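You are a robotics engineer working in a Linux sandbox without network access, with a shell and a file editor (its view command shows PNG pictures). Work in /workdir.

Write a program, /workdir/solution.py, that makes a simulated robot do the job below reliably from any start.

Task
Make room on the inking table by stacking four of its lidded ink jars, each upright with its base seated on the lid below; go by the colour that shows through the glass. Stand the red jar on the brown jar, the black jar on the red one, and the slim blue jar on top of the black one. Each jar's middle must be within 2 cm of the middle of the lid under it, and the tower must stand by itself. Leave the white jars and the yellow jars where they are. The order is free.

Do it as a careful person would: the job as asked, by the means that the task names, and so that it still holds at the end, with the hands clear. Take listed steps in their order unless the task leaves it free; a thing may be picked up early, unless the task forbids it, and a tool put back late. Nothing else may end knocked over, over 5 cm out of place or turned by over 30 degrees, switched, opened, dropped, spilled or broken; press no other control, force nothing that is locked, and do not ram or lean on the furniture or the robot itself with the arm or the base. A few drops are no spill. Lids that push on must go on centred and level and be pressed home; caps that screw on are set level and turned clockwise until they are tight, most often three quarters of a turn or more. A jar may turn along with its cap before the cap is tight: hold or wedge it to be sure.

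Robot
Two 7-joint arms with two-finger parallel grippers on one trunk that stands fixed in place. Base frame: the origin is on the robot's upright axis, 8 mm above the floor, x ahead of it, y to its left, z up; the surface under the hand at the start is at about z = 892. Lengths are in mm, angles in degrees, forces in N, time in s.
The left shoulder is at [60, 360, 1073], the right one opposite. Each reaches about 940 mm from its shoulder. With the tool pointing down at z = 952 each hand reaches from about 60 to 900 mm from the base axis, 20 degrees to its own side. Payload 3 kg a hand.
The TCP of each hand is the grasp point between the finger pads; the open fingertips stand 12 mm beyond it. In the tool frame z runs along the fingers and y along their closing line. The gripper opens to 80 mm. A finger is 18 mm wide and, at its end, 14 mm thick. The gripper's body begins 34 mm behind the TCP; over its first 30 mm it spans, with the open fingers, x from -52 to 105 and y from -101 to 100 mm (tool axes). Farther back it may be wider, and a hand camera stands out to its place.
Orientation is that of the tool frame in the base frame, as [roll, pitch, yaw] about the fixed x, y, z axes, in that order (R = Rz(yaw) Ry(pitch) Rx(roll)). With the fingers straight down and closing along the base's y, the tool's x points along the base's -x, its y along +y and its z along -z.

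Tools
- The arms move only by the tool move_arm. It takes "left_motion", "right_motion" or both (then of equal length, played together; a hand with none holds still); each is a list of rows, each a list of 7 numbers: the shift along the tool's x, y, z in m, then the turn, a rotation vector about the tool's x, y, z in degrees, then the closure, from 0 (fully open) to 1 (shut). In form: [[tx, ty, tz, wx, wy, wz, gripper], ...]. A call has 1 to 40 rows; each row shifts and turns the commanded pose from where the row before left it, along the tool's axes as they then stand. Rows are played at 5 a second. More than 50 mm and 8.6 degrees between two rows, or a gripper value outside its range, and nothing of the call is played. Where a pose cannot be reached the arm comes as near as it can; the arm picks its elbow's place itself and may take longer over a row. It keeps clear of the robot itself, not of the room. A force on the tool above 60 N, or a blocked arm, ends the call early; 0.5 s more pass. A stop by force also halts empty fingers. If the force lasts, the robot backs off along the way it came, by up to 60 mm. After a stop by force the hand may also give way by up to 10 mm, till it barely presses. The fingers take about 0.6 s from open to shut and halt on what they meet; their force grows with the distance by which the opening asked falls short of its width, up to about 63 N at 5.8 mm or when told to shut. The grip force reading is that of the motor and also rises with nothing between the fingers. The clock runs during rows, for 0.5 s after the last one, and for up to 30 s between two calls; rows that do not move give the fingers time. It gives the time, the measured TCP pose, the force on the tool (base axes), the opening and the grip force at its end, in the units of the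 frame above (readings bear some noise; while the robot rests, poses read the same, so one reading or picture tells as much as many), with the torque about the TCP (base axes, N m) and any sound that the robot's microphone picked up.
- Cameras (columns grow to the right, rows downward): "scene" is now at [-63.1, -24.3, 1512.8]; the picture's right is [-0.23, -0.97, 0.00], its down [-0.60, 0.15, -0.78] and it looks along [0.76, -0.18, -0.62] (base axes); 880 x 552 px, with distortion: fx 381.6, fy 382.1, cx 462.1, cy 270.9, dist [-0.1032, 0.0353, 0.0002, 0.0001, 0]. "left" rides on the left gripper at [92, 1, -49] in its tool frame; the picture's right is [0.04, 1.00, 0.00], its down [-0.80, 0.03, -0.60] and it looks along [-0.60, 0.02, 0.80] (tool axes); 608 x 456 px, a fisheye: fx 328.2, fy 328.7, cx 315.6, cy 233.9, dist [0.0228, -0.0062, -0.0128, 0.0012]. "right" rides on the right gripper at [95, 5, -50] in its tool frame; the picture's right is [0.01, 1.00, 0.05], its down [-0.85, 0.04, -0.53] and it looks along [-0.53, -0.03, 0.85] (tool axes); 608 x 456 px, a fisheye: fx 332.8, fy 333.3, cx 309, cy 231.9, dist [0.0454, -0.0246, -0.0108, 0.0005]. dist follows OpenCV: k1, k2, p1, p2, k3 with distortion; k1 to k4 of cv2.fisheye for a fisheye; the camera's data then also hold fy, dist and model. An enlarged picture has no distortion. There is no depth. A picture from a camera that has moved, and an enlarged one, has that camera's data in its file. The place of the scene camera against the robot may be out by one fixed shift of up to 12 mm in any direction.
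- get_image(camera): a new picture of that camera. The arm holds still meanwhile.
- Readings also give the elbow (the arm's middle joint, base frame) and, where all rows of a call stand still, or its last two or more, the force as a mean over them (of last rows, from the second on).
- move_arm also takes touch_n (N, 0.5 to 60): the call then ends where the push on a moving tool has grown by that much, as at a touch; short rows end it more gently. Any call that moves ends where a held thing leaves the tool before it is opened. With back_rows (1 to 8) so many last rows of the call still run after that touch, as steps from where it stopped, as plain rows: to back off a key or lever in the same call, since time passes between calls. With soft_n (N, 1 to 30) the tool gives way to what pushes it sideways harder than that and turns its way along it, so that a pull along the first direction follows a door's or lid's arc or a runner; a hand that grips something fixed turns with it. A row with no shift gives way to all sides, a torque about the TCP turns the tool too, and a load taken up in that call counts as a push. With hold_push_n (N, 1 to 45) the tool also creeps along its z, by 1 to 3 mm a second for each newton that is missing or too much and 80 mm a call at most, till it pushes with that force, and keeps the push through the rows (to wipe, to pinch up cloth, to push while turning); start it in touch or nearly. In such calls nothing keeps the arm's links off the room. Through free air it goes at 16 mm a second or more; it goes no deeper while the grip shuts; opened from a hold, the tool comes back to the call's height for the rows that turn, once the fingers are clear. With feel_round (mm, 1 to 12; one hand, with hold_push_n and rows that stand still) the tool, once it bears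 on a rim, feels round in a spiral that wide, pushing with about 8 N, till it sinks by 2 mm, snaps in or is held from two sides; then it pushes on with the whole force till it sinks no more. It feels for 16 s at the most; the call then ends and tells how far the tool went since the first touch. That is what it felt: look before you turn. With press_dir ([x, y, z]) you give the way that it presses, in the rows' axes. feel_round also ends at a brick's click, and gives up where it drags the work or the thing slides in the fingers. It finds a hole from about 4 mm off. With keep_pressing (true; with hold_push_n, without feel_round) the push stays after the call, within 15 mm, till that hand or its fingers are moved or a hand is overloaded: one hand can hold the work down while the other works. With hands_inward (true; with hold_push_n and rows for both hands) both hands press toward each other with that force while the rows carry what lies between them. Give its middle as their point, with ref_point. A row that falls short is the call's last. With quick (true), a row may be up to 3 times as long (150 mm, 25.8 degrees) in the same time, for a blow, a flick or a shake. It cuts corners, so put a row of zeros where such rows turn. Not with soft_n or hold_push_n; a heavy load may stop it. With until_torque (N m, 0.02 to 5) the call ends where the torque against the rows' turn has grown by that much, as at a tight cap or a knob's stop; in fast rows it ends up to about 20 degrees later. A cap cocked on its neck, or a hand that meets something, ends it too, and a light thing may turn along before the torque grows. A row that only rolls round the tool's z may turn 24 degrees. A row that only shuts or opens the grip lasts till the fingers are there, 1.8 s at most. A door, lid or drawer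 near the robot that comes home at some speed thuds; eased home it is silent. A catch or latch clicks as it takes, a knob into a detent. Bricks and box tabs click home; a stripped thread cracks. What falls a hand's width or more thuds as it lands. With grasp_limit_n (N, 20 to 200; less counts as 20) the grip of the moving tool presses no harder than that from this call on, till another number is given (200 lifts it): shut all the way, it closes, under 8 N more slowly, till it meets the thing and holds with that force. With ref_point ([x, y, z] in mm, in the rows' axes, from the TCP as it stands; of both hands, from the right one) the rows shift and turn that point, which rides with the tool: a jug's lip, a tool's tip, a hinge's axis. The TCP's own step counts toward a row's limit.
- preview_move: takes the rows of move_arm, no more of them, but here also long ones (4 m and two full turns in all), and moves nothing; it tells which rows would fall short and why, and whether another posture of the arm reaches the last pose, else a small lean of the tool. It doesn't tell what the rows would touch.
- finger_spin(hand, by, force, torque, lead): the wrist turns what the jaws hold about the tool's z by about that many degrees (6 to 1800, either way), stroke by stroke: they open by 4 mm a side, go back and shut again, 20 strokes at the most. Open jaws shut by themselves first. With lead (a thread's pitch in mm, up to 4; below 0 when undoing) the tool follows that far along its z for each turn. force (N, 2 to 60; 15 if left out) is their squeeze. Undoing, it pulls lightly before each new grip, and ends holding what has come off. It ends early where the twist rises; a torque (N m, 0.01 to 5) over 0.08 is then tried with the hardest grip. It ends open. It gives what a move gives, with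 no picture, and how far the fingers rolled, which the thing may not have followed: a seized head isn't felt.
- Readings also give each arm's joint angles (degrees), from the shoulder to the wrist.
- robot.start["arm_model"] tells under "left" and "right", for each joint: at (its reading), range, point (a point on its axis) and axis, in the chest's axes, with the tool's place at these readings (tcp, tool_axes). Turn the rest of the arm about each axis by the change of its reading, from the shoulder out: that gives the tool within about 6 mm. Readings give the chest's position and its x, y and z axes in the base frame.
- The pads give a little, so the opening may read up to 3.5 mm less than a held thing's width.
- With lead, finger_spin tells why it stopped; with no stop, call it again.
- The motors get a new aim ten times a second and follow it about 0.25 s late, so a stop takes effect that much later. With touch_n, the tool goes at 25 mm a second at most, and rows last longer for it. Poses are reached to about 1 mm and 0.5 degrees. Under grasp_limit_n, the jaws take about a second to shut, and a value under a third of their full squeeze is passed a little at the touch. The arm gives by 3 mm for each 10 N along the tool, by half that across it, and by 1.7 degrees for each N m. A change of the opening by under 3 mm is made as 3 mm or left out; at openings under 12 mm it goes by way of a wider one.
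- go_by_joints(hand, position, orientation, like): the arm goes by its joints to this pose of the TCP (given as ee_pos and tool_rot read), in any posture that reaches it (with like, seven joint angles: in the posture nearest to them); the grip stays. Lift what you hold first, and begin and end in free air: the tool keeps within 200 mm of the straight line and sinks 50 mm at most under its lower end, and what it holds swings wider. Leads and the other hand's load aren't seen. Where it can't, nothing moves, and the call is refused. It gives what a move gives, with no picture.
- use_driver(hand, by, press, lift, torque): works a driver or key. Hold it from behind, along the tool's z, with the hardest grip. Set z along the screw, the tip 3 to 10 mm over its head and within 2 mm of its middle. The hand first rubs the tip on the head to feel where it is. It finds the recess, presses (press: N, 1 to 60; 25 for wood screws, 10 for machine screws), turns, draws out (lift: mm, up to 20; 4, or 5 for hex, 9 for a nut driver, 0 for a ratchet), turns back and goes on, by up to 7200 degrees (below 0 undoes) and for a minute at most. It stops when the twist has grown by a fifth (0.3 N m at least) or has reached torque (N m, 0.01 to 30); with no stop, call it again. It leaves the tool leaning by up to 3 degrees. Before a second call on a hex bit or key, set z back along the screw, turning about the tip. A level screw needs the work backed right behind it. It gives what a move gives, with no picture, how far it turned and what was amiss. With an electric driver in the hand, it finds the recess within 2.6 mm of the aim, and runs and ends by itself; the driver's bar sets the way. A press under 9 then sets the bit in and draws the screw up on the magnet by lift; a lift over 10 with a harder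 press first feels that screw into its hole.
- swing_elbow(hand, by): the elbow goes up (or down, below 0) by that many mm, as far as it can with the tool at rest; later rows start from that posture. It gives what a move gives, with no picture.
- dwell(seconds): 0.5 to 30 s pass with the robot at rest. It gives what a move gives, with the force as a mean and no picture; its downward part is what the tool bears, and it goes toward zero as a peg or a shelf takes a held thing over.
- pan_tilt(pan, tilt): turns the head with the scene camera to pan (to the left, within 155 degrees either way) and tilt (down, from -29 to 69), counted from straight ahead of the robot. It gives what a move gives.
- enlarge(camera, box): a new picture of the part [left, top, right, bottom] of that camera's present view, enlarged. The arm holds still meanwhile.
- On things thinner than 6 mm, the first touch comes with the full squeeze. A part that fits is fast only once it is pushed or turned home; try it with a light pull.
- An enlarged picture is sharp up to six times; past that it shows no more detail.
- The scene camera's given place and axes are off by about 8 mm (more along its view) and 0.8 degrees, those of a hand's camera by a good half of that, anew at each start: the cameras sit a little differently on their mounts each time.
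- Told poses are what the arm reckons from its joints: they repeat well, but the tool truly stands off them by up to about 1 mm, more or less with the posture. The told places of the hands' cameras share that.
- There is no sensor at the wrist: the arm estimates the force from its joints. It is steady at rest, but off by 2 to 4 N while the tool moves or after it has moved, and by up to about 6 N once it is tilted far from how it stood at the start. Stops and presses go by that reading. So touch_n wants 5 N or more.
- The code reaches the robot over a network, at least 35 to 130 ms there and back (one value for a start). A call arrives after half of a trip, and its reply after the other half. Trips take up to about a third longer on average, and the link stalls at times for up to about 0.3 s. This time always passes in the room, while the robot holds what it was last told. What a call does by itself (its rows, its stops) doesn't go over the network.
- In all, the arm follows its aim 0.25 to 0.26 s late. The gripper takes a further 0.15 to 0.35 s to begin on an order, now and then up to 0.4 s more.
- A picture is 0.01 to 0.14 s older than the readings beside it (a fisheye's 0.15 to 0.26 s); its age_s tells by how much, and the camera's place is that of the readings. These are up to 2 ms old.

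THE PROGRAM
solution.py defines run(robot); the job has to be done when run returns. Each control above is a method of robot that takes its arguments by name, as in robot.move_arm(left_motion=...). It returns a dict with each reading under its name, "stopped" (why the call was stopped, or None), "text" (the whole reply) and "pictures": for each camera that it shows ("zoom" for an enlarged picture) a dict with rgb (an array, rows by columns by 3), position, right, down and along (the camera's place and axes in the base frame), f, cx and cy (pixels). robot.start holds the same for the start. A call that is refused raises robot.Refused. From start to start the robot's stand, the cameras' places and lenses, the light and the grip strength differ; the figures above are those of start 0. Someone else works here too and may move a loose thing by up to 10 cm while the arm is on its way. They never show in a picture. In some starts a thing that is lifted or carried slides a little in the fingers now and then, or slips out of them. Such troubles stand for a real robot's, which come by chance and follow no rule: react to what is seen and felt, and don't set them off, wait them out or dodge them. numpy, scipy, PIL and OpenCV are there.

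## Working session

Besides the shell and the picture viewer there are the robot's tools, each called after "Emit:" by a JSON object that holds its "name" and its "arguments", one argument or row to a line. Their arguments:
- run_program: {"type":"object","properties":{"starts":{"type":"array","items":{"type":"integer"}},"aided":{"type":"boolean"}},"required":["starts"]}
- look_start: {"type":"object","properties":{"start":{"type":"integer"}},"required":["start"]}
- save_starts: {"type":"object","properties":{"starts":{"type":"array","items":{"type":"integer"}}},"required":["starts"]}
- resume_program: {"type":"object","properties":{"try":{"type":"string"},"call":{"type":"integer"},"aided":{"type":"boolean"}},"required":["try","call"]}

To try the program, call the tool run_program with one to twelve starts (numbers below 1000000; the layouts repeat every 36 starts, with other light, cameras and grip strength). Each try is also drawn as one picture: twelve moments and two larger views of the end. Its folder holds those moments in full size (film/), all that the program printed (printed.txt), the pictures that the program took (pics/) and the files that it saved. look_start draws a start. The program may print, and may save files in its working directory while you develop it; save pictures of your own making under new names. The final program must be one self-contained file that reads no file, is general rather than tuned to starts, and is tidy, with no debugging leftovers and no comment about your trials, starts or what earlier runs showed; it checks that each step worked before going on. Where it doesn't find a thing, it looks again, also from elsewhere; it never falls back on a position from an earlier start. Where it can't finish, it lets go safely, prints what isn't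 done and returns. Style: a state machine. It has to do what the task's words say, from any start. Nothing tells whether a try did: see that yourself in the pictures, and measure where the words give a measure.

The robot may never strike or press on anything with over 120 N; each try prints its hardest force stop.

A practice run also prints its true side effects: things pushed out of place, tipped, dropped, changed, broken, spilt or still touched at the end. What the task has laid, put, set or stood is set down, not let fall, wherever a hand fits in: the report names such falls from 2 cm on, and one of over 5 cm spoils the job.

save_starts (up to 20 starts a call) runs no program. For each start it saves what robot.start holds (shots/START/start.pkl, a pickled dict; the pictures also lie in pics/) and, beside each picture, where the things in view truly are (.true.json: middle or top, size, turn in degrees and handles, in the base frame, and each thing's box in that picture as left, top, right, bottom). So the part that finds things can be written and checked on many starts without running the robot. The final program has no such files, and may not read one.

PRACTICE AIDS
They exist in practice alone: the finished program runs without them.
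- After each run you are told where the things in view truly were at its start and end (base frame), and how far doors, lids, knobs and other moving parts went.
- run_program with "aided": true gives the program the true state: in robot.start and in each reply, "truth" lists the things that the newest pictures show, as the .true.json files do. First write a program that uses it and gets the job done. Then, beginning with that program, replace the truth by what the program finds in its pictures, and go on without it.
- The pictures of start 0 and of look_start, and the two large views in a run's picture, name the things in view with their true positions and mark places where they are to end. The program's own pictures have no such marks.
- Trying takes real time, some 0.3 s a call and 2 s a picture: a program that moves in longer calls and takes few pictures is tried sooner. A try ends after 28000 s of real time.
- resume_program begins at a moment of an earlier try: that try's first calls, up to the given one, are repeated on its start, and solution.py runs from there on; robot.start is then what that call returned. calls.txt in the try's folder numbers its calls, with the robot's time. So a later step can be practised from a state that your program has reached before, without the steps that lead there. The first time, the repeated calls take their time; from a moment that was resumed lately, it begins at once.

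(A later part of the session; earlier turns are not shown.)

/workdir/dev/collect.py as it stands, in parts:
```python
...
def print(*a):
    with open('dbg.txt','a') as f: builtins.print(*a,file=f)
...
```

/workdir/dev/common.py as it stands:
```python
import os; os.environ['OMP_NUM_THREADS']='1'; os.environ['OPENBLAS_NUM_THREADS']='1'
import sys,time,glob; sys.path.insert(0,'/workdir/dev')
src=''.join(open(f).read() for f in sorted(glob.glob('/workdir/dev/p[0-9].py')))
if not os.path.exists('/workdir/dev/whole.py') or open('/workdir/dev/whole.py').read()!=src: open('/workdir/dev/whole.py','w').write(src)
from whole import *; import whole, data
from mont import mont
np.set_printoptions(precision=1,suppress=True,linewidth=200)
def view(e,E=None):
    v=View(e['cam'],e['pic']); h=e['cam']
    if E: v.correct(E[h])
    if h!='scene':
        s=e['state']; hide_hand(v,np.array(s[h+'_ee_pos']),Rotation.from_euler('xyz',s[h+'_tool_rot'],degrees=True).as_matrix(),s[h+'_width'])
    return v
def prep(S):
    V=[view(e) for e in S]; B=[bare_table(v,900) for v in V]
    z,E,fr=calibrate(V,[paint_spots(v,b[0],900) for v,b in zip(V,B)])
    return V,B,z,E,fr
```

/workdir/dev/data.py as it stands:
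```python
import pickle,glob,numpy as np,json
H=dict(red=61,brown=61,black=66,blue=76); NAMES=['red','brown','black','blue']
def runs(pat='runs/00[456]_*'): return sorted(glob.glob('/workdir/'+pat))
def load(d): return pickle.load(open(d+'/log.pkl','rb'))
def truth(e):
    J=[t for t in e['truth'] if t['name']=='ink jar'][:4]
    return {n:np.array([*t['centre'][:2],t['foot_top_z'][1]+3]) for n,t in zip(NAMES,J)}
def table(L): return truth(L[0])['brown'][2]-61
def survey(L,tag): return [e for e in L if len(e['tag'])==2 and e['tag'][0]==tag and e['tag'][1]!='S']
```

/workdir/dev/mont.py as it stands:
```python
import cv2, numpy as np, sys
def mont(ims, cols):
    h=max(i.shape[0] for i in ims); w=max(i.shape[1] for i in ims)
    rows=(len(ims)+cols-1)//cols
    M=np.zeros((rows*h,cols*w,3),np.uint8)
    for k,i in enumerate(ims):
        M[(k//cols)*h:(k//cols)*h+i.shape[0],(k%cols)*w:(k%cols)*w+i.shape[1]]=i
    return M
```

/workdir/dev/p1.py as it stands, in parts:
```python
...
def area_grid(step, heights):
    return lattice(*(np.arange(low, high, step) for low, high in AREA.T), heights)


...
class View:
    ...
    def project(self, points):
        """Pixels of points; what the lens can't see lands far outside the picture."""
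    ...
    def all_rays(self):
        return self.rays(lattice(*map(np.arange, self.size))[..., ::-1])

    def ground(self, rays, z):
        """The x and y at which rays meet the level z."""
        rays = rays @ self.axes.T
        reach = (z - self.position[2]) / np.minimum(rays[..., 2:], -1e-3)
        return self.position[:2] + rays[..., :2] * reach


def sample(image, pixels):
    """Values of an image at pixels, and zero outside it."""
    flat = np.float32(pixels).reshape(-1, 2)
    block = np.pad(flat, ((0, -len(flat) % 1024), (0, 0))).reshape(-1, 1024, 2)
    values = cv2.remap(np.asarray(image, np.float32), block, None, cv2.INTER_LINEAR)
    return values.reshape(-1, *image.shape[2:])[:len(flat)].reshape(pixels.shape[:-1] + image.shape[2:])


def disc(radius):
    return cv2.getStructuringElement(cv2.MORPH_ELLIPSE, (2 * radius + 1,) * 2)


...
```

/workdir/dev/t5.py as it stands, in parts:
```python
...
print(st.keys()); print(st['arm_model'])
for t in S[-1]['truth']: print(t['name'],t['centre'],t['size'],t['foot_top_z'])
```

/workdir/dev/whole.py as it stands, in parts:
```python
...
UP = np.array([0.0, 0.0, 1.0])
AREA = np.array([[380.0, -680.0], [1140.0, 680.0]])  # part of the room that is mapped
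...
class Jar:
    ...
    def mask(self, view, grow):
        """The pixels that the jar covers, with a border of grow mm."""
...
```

View /workdir/dev/m0.png

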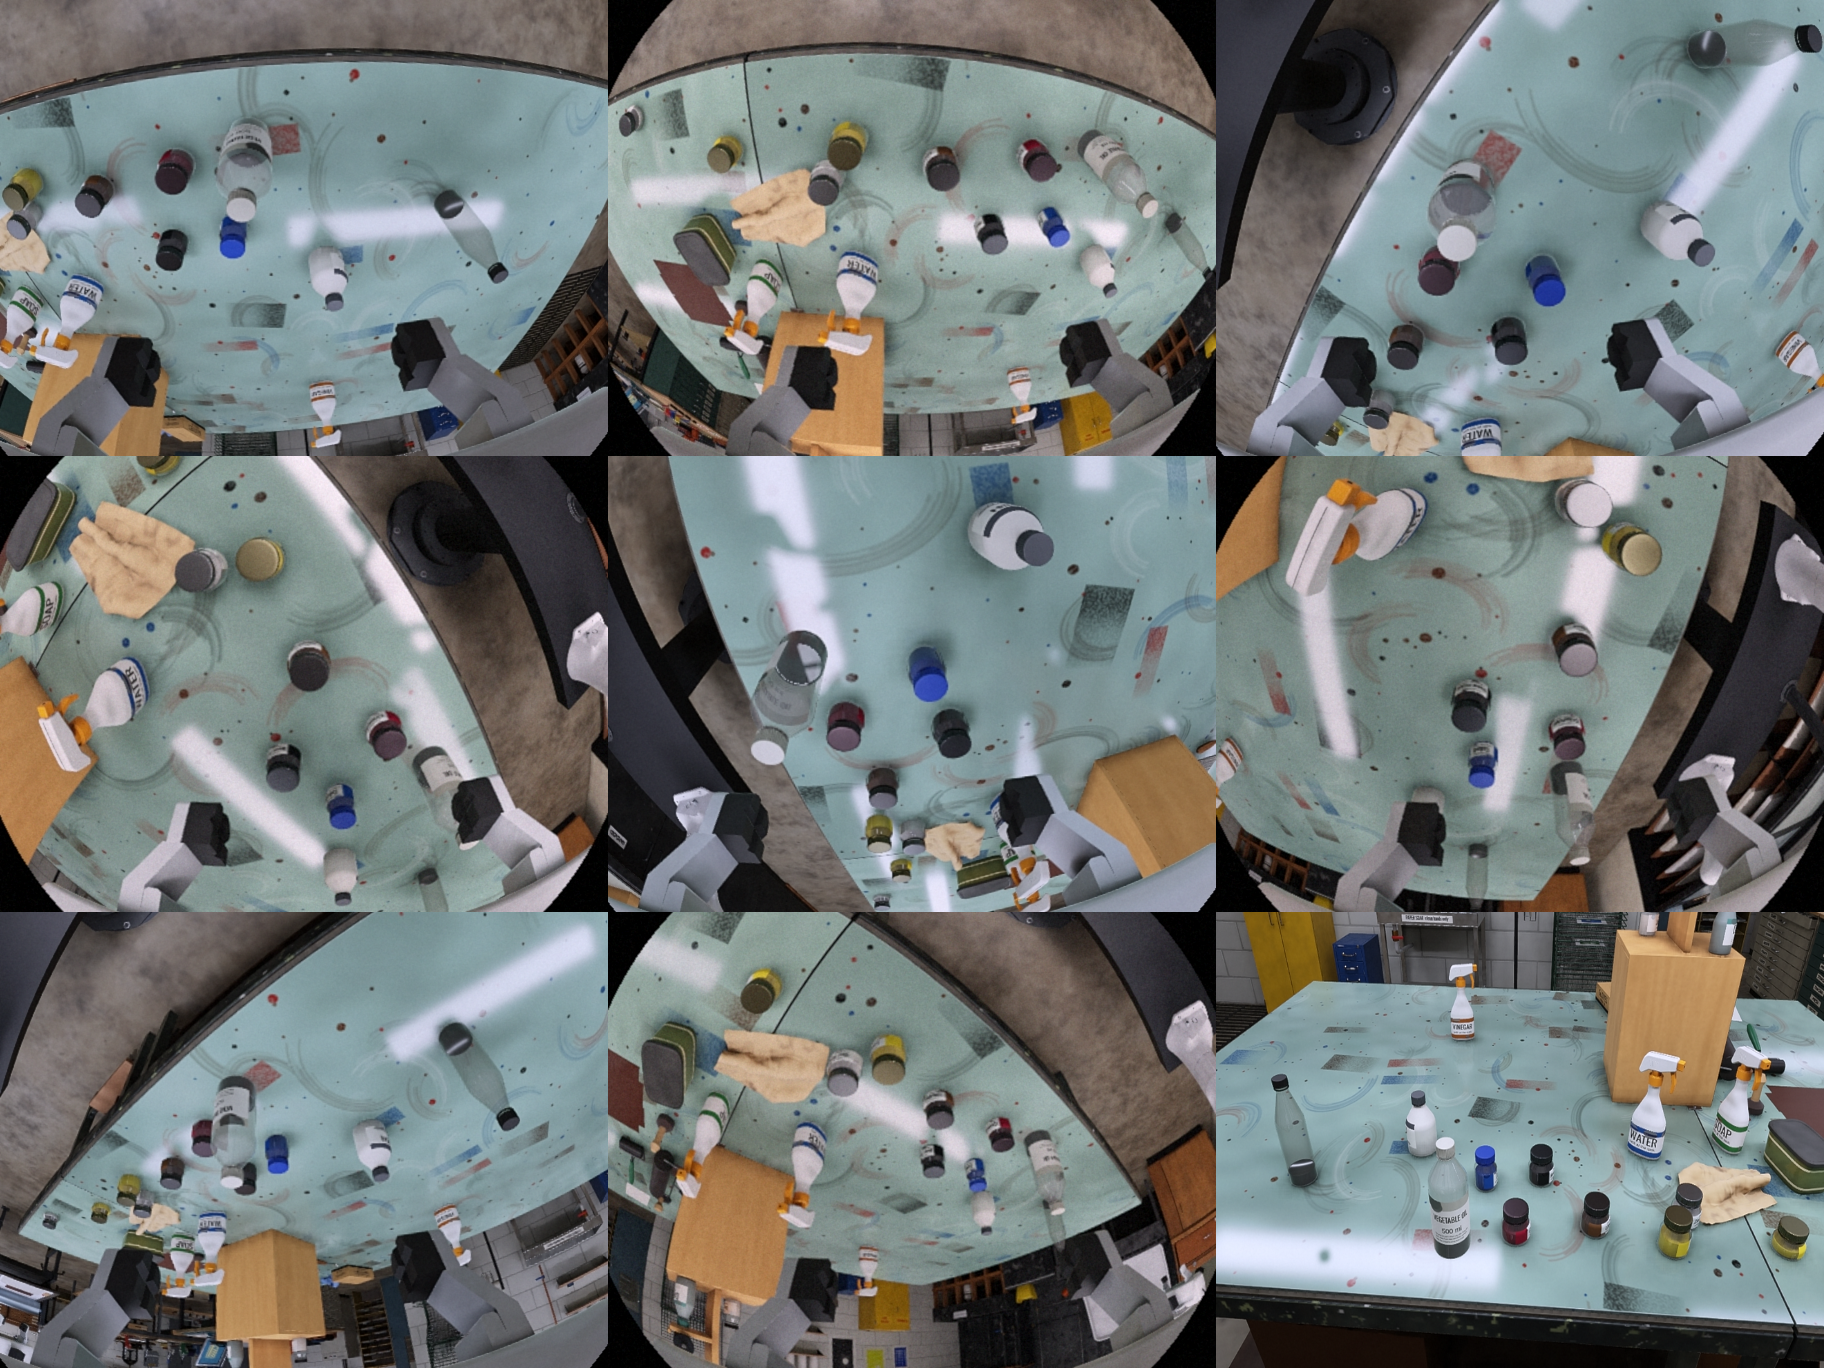

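```bash
cd /workdir/dev; cat > t6.py <<'EOF'
from common import *
import pickle
def relief(views,bares,table,jars,share=.7):
    step=8.
    heights=np.arange(12,340,step)
    grid=area_grid(step,table+heights)
    # table extent
    pts=[]
    for v,b in zip(views,bares):
        solid=cv2.erode(np.uint8(b),disc(4))>0
        g=v.ground(v.all_rays()[solid][::20],table); pts.append(g[np.abs(g).max(1)<2500])
    hull=cv2.convexHull(np.float32(np.vstack(pts)))[:,0]
    filled=0;free=0
    for v,b in zip(views,bares):
        clear=cv2.morphologyEx(np.uint8(b),cv2.MORPH_CLOSE,disc(3))>0
        top=np.zeros((500,500),np.uint8); cv2.fillConvexPoly(top,np.int32(hull/10+250),1)
        on=sample(top,v.ground(v.all_rays(),table)/10+250)>.5
        known=v.open&on
        for j in jars: known&=~j.mask(v,4)
        px=v.project(grid)
        s=sample(np.dstack([known&~clear,known&clear]),px)
        filled=filled+s[...,0]; free=free+s[...,1]
    occ=(filled>=2.5)&(filled>=share*(filled+free))
    return (occ*heights).max(2),hull
ims=[]
for d in data.runs():
    L=data.load(d); S=data.survey(L,'a')
    V,B,z,E,fr=prep(S); T=data.truth(S[-1])
    jars=[Jar(T[n],UP,22 if n=='blue' else 25.5,data.H[n]) for n in T]
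    t0=time.time(); Hm,hull=relief(V,[b[0] for b in B],z,jars); print(d,time.time()-t0,hull.min(0),hull.max(0))
    im=cv2.applyColorMap(np.uint8(Hm*255/340),cv2.COLORMAP_TURBO); im=cv2.resize(im,None,fx=3,fy=3,interpolation=cv2.INTER_NEAREST)
    for t in L[0]['truth']+S[-1]['truth']:
        c=(np.array(t['centre'][:2])-AREA[0])/8*3+1
        cv2.circle(im,(int(c[1]),int(c[0])),int(t['size'][0]/2/8*3),(255,255,255),1)
    im=np.ascontiguousarray(im[::-1,::-1]); cv2.putText(im,d[-11:],(5,280),0,.5,(255,255,255)); ims.append(im)
cv2.imwrite('m0.png',mont(ims,4))
EOF
python t6.py
```

```text
/workdir/runs/004_start1 0.862764835357666 [  403.6 -1180.3] [2067.2  956.2]Traceback (most recent call last):
  File "/workdir/dev/t6.py", line 34, in <module>
    cv2.circle(im,(int(c[1]),int(c[0])),int(t['size'][0]/2/8*3),(255,255,255),1)
                                            ~^^^^^^^^
KeyError: 'size'
```

View /workdir/dev/m0.png

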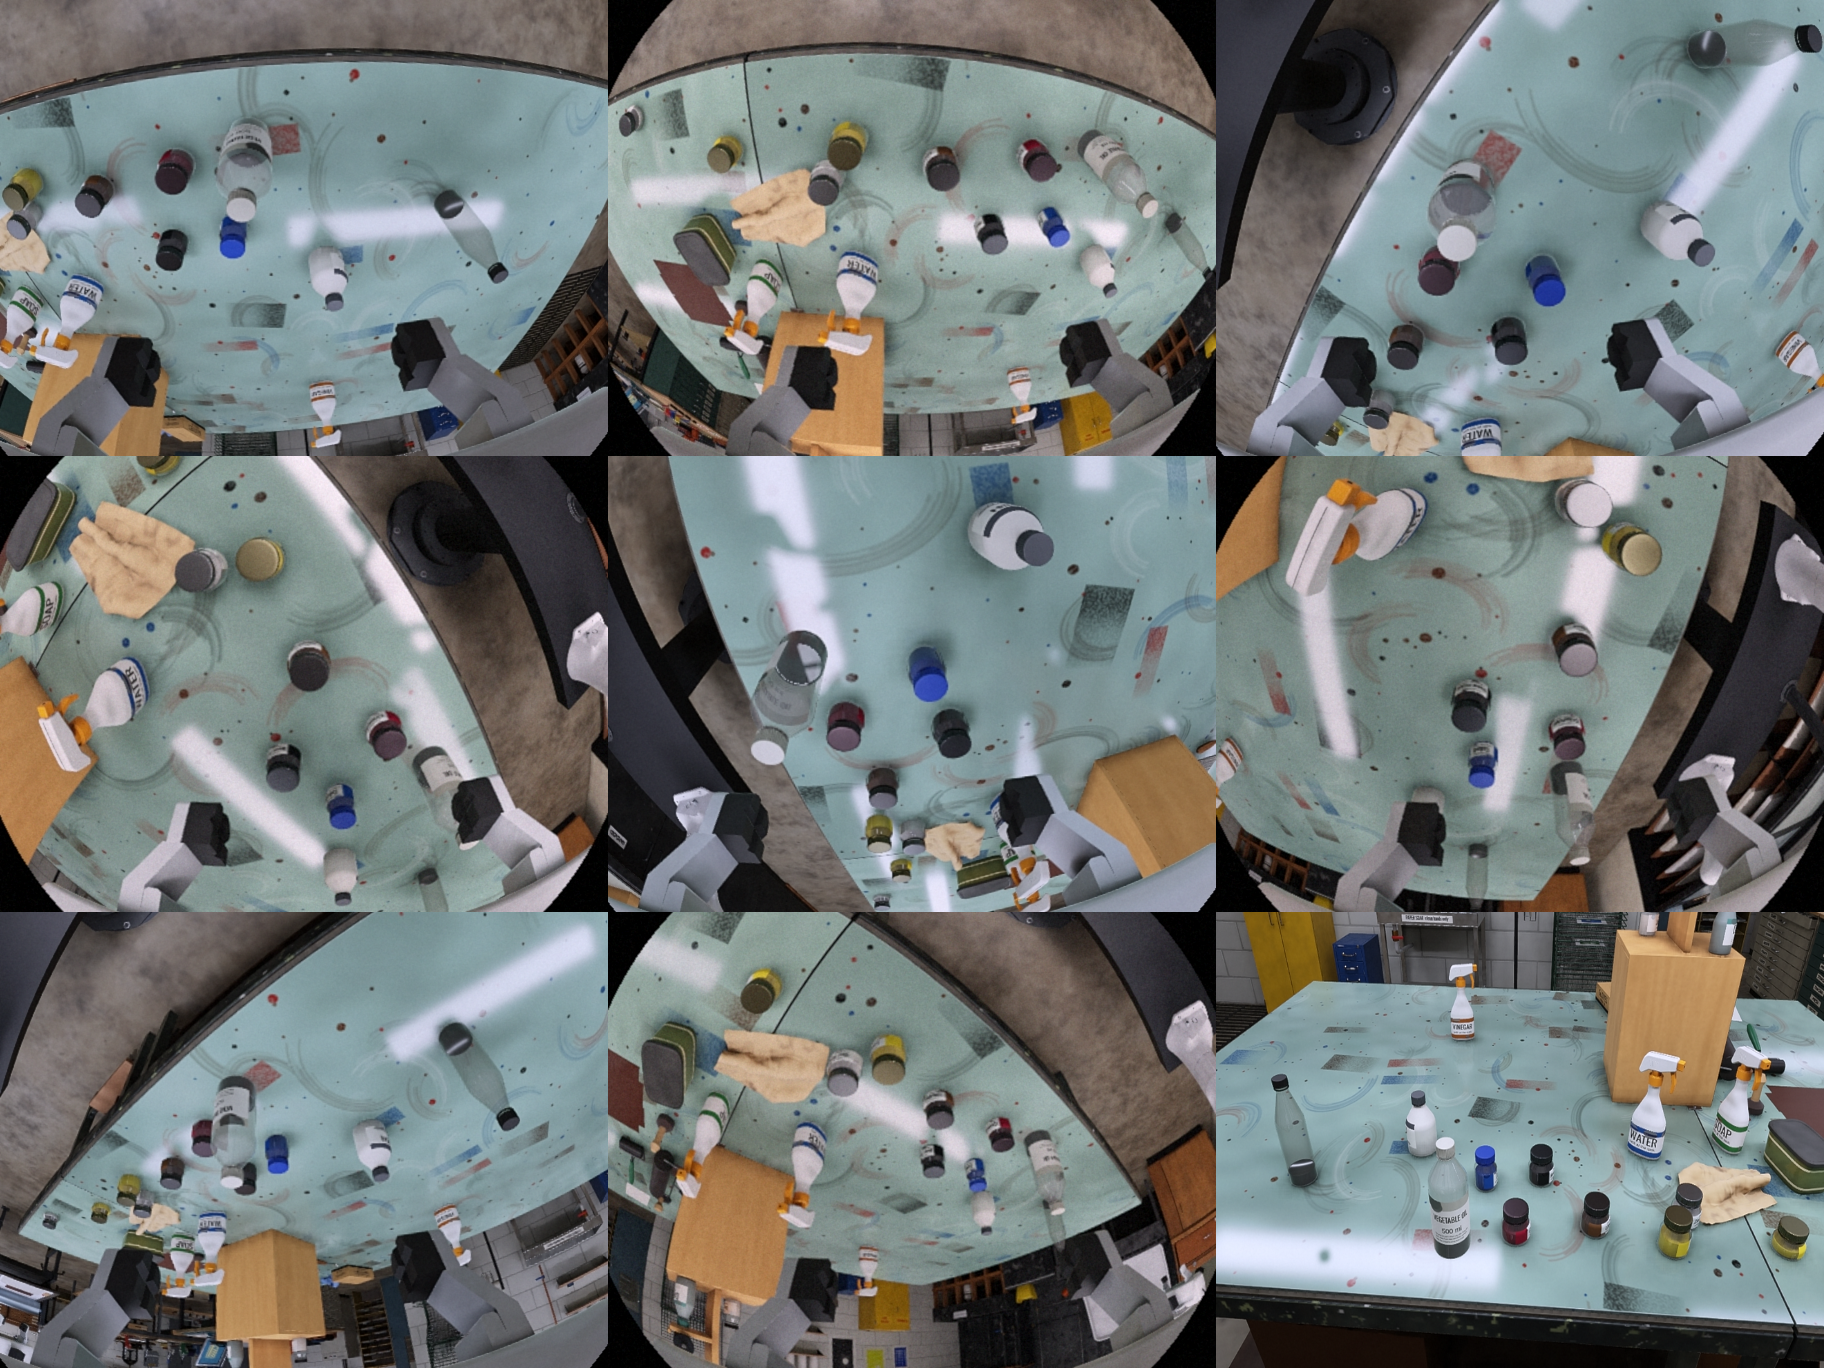

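```bash
cd /workdir/dev; python - <<'EOF'
import data
L=data.load('/workdir/runs/004_start1')
for t in L[0]['truth']+data.survey(L,'a')[-1]['truth']:
    if 'size' not in t: print(t)
EOF
sed -i "s/int(t\['size'\]\[0\]/int(t.get('size',[20])[0]/; s/; print(d,time.time()-t0,hull.min(0),hull.max(0))//; s/for d in data.runs():/for d in data.runs('runs\/00[56]_*'):/" t6.py; python t6.py
```

```text
{'name': 'water spray bottle trigger', 'centre': [802.0, -328.0, 1077.0], 'handles': [[796.0, -331.0, 1072.0]], 'moves': 'turns', 'axis': [0.35, -0.94, 0.0], 'pivot': [806.0, -327.0, 1100.0], 'now': -0.0, 'shut_open': [0.0, 20.0]}
```

View /workdir/dev/m0.png

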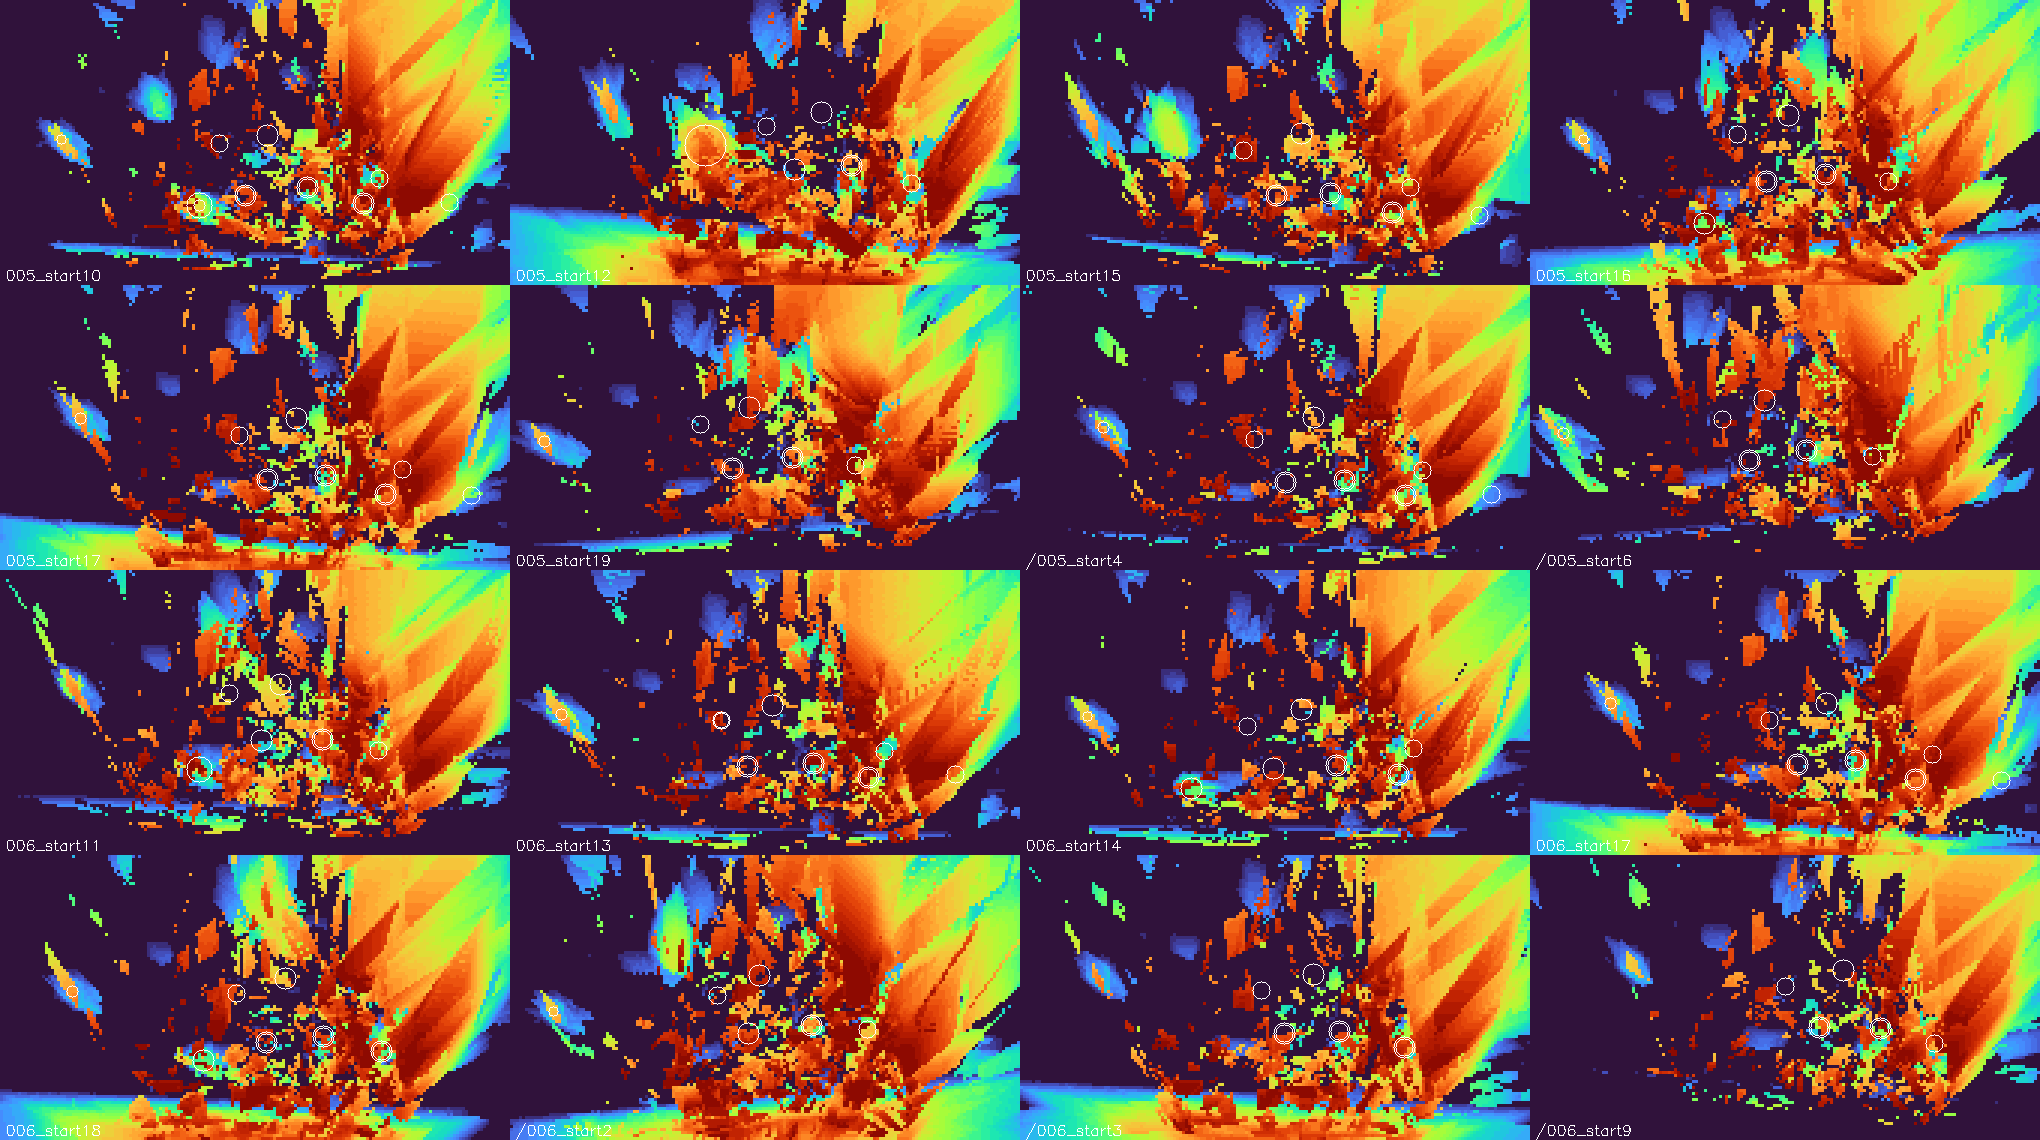

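```bash
cd /workdir/dev; cat > cache.py <<'EOF'
from common import *
import pickle
def get(d,tag='a'):
    f='/tmp/c_'+d.split('/')[-1]+tag+'.pkl'
    if os.path.exists(f): return pickle.load(open(f,'rb'))
    L=data.load(d); S=data.survey(L,tag)
    out=(*prep(S),data.truth(S[-1]),L[0]['truth']+S[-1]['truth']) if S else None
    pickle.dump(out,open(f,'wb')); return out
EOF
cat > t6.py <<'EOF'
from cache import *
def relief(views,bares,table,jars):
    step=8.
    heights=np.arange(12,340,step)
    grid=area_grid(step,table+heights)
    filled=0;free=0
    for v,b in zip(views,bares):
        clear=cv2.morphologyEx(np.uint8(b),cv2.MORPH_CLOSE,disc(3))>0
        known=v.open.copy()
        for j in jars: known&=~j.mask(v,4)
        px=v.project(grid)
        s=sample(np.dstack([known&~clear,known&clear]),px)
        filled=filled+s[...,0]; free=free+s[...,1]
    sc=(filled/(filled+free+1)-0.62)
    c=np.cumsum(sc,2)
    return np.where(c.max(2)>0,heights[c.argmax(2)],0)
ims=[]
for d in data.runs('runs/00[56]_*'):
    V,B,z,E,fr,T,TT=get(d)
    jars=[Jar(T[n],UP,22 if n=='blue' else 25.5,data.H[n]) for n in T]
    t0=time.time(); Hm=relief(V,[b[0] for b in B],z,jars)
    im=cv2.applyColorMap(np.uint8(Hm*255/340),cv2.COLORMAP_TURBO); im=cv2.resize(im,None,fx=3,fy=3,interpolation=cv2.INTER_NEAREST)
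    for t in TT:
        c=(np.array(t['centre'][:2])-AREA[0])/8*3+1
        cv2.circle(im,(int(c[1]),int(c[0])),int(t.get('size',[20])[0]/2/8*3),(255,255,255),1)
        if 'foot_top_z' in t and t['foot_top_z'][1]-z>100 and t['centre'][1]<600:
            i,j=np.int32((np.array(t['centre'][:2])-AREA[0])/8+.5); print(d[-9:],t['name'],t['centre'],round(t['foot_top_z'][1]-z),Hm[i-1:i+2,j-1:j+2].max())
    im=np.ascontiguousarray(im[::-1,::-1]); cv2.putText(im,d[-11:],(5,280),0,.5,(255,255,255)); ims.append(im)
cv2.imwrite('m0.png',mont(ims,4))
EOF
python t6.py; df -h /tmp | tail -1
```

```text
5_start10 lid [589.0, 146.0, 1087.0] 199 212.0
5_start10 vegetable oil bottle [589.0, 146.0, 993.0] 196 212.0
5_start10 lid [589.0, 146.0, 1087.0] 199 212.0
5_start10 lid [764.0, 514.0, 1101.0] 212 84.0
5_start12 soda ash bottle [750.0, 155.0, 1027.0] 266 284.0
5_start16 soft ground bottle [542.0, 212.0, 977.0] 140 156.0
5_start16 soft ground bottle [542.0, 212.0, 977.0] 140 156.0
5_start16 lid [765.0, 535.0, 1119.0] 220 68.0
5_start17 lid [782.0, 462.0, 1132.0] 238 76.0
5_start19 lid [719.0, 585.0, 1124.0] 230 68.0
05_start4 lid [757.0, 455.0, 1143.0] 248 68.0
05_start4 lid [757.0, 455.0, 1143.0] 248 68.0
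05_start6 lid [742.0, 588.0, 1131.0] 230 100.0
6_start11 fine grit bottle [605.0, 146.0, 970.0] 128 140.0
6_start13 lid [752.0, 540.0, 1134.0] 235 68.0
6_start14 foil roll [555.0, 219.0, 951.0] 120 148.0
6_start14 lid [746.0, 497.0, 1103.0] 219 60.0
6_start14 foil roll [555.0, 219.0, 951.0] 120 148.0
6_start17 lid [782.0, 462.0, 1132.0] 238 76.0
6_start18 foil roll [588.0, 134.0, 963.0] 121 148.0
6_start18 lid [774.0, 485.0, 1137.0] 243 68.0
06_start2 lid [720.0, 560.0, 1104.0] 221 68.0
/dev/vda        252G  4.3G   77G   6% /
```

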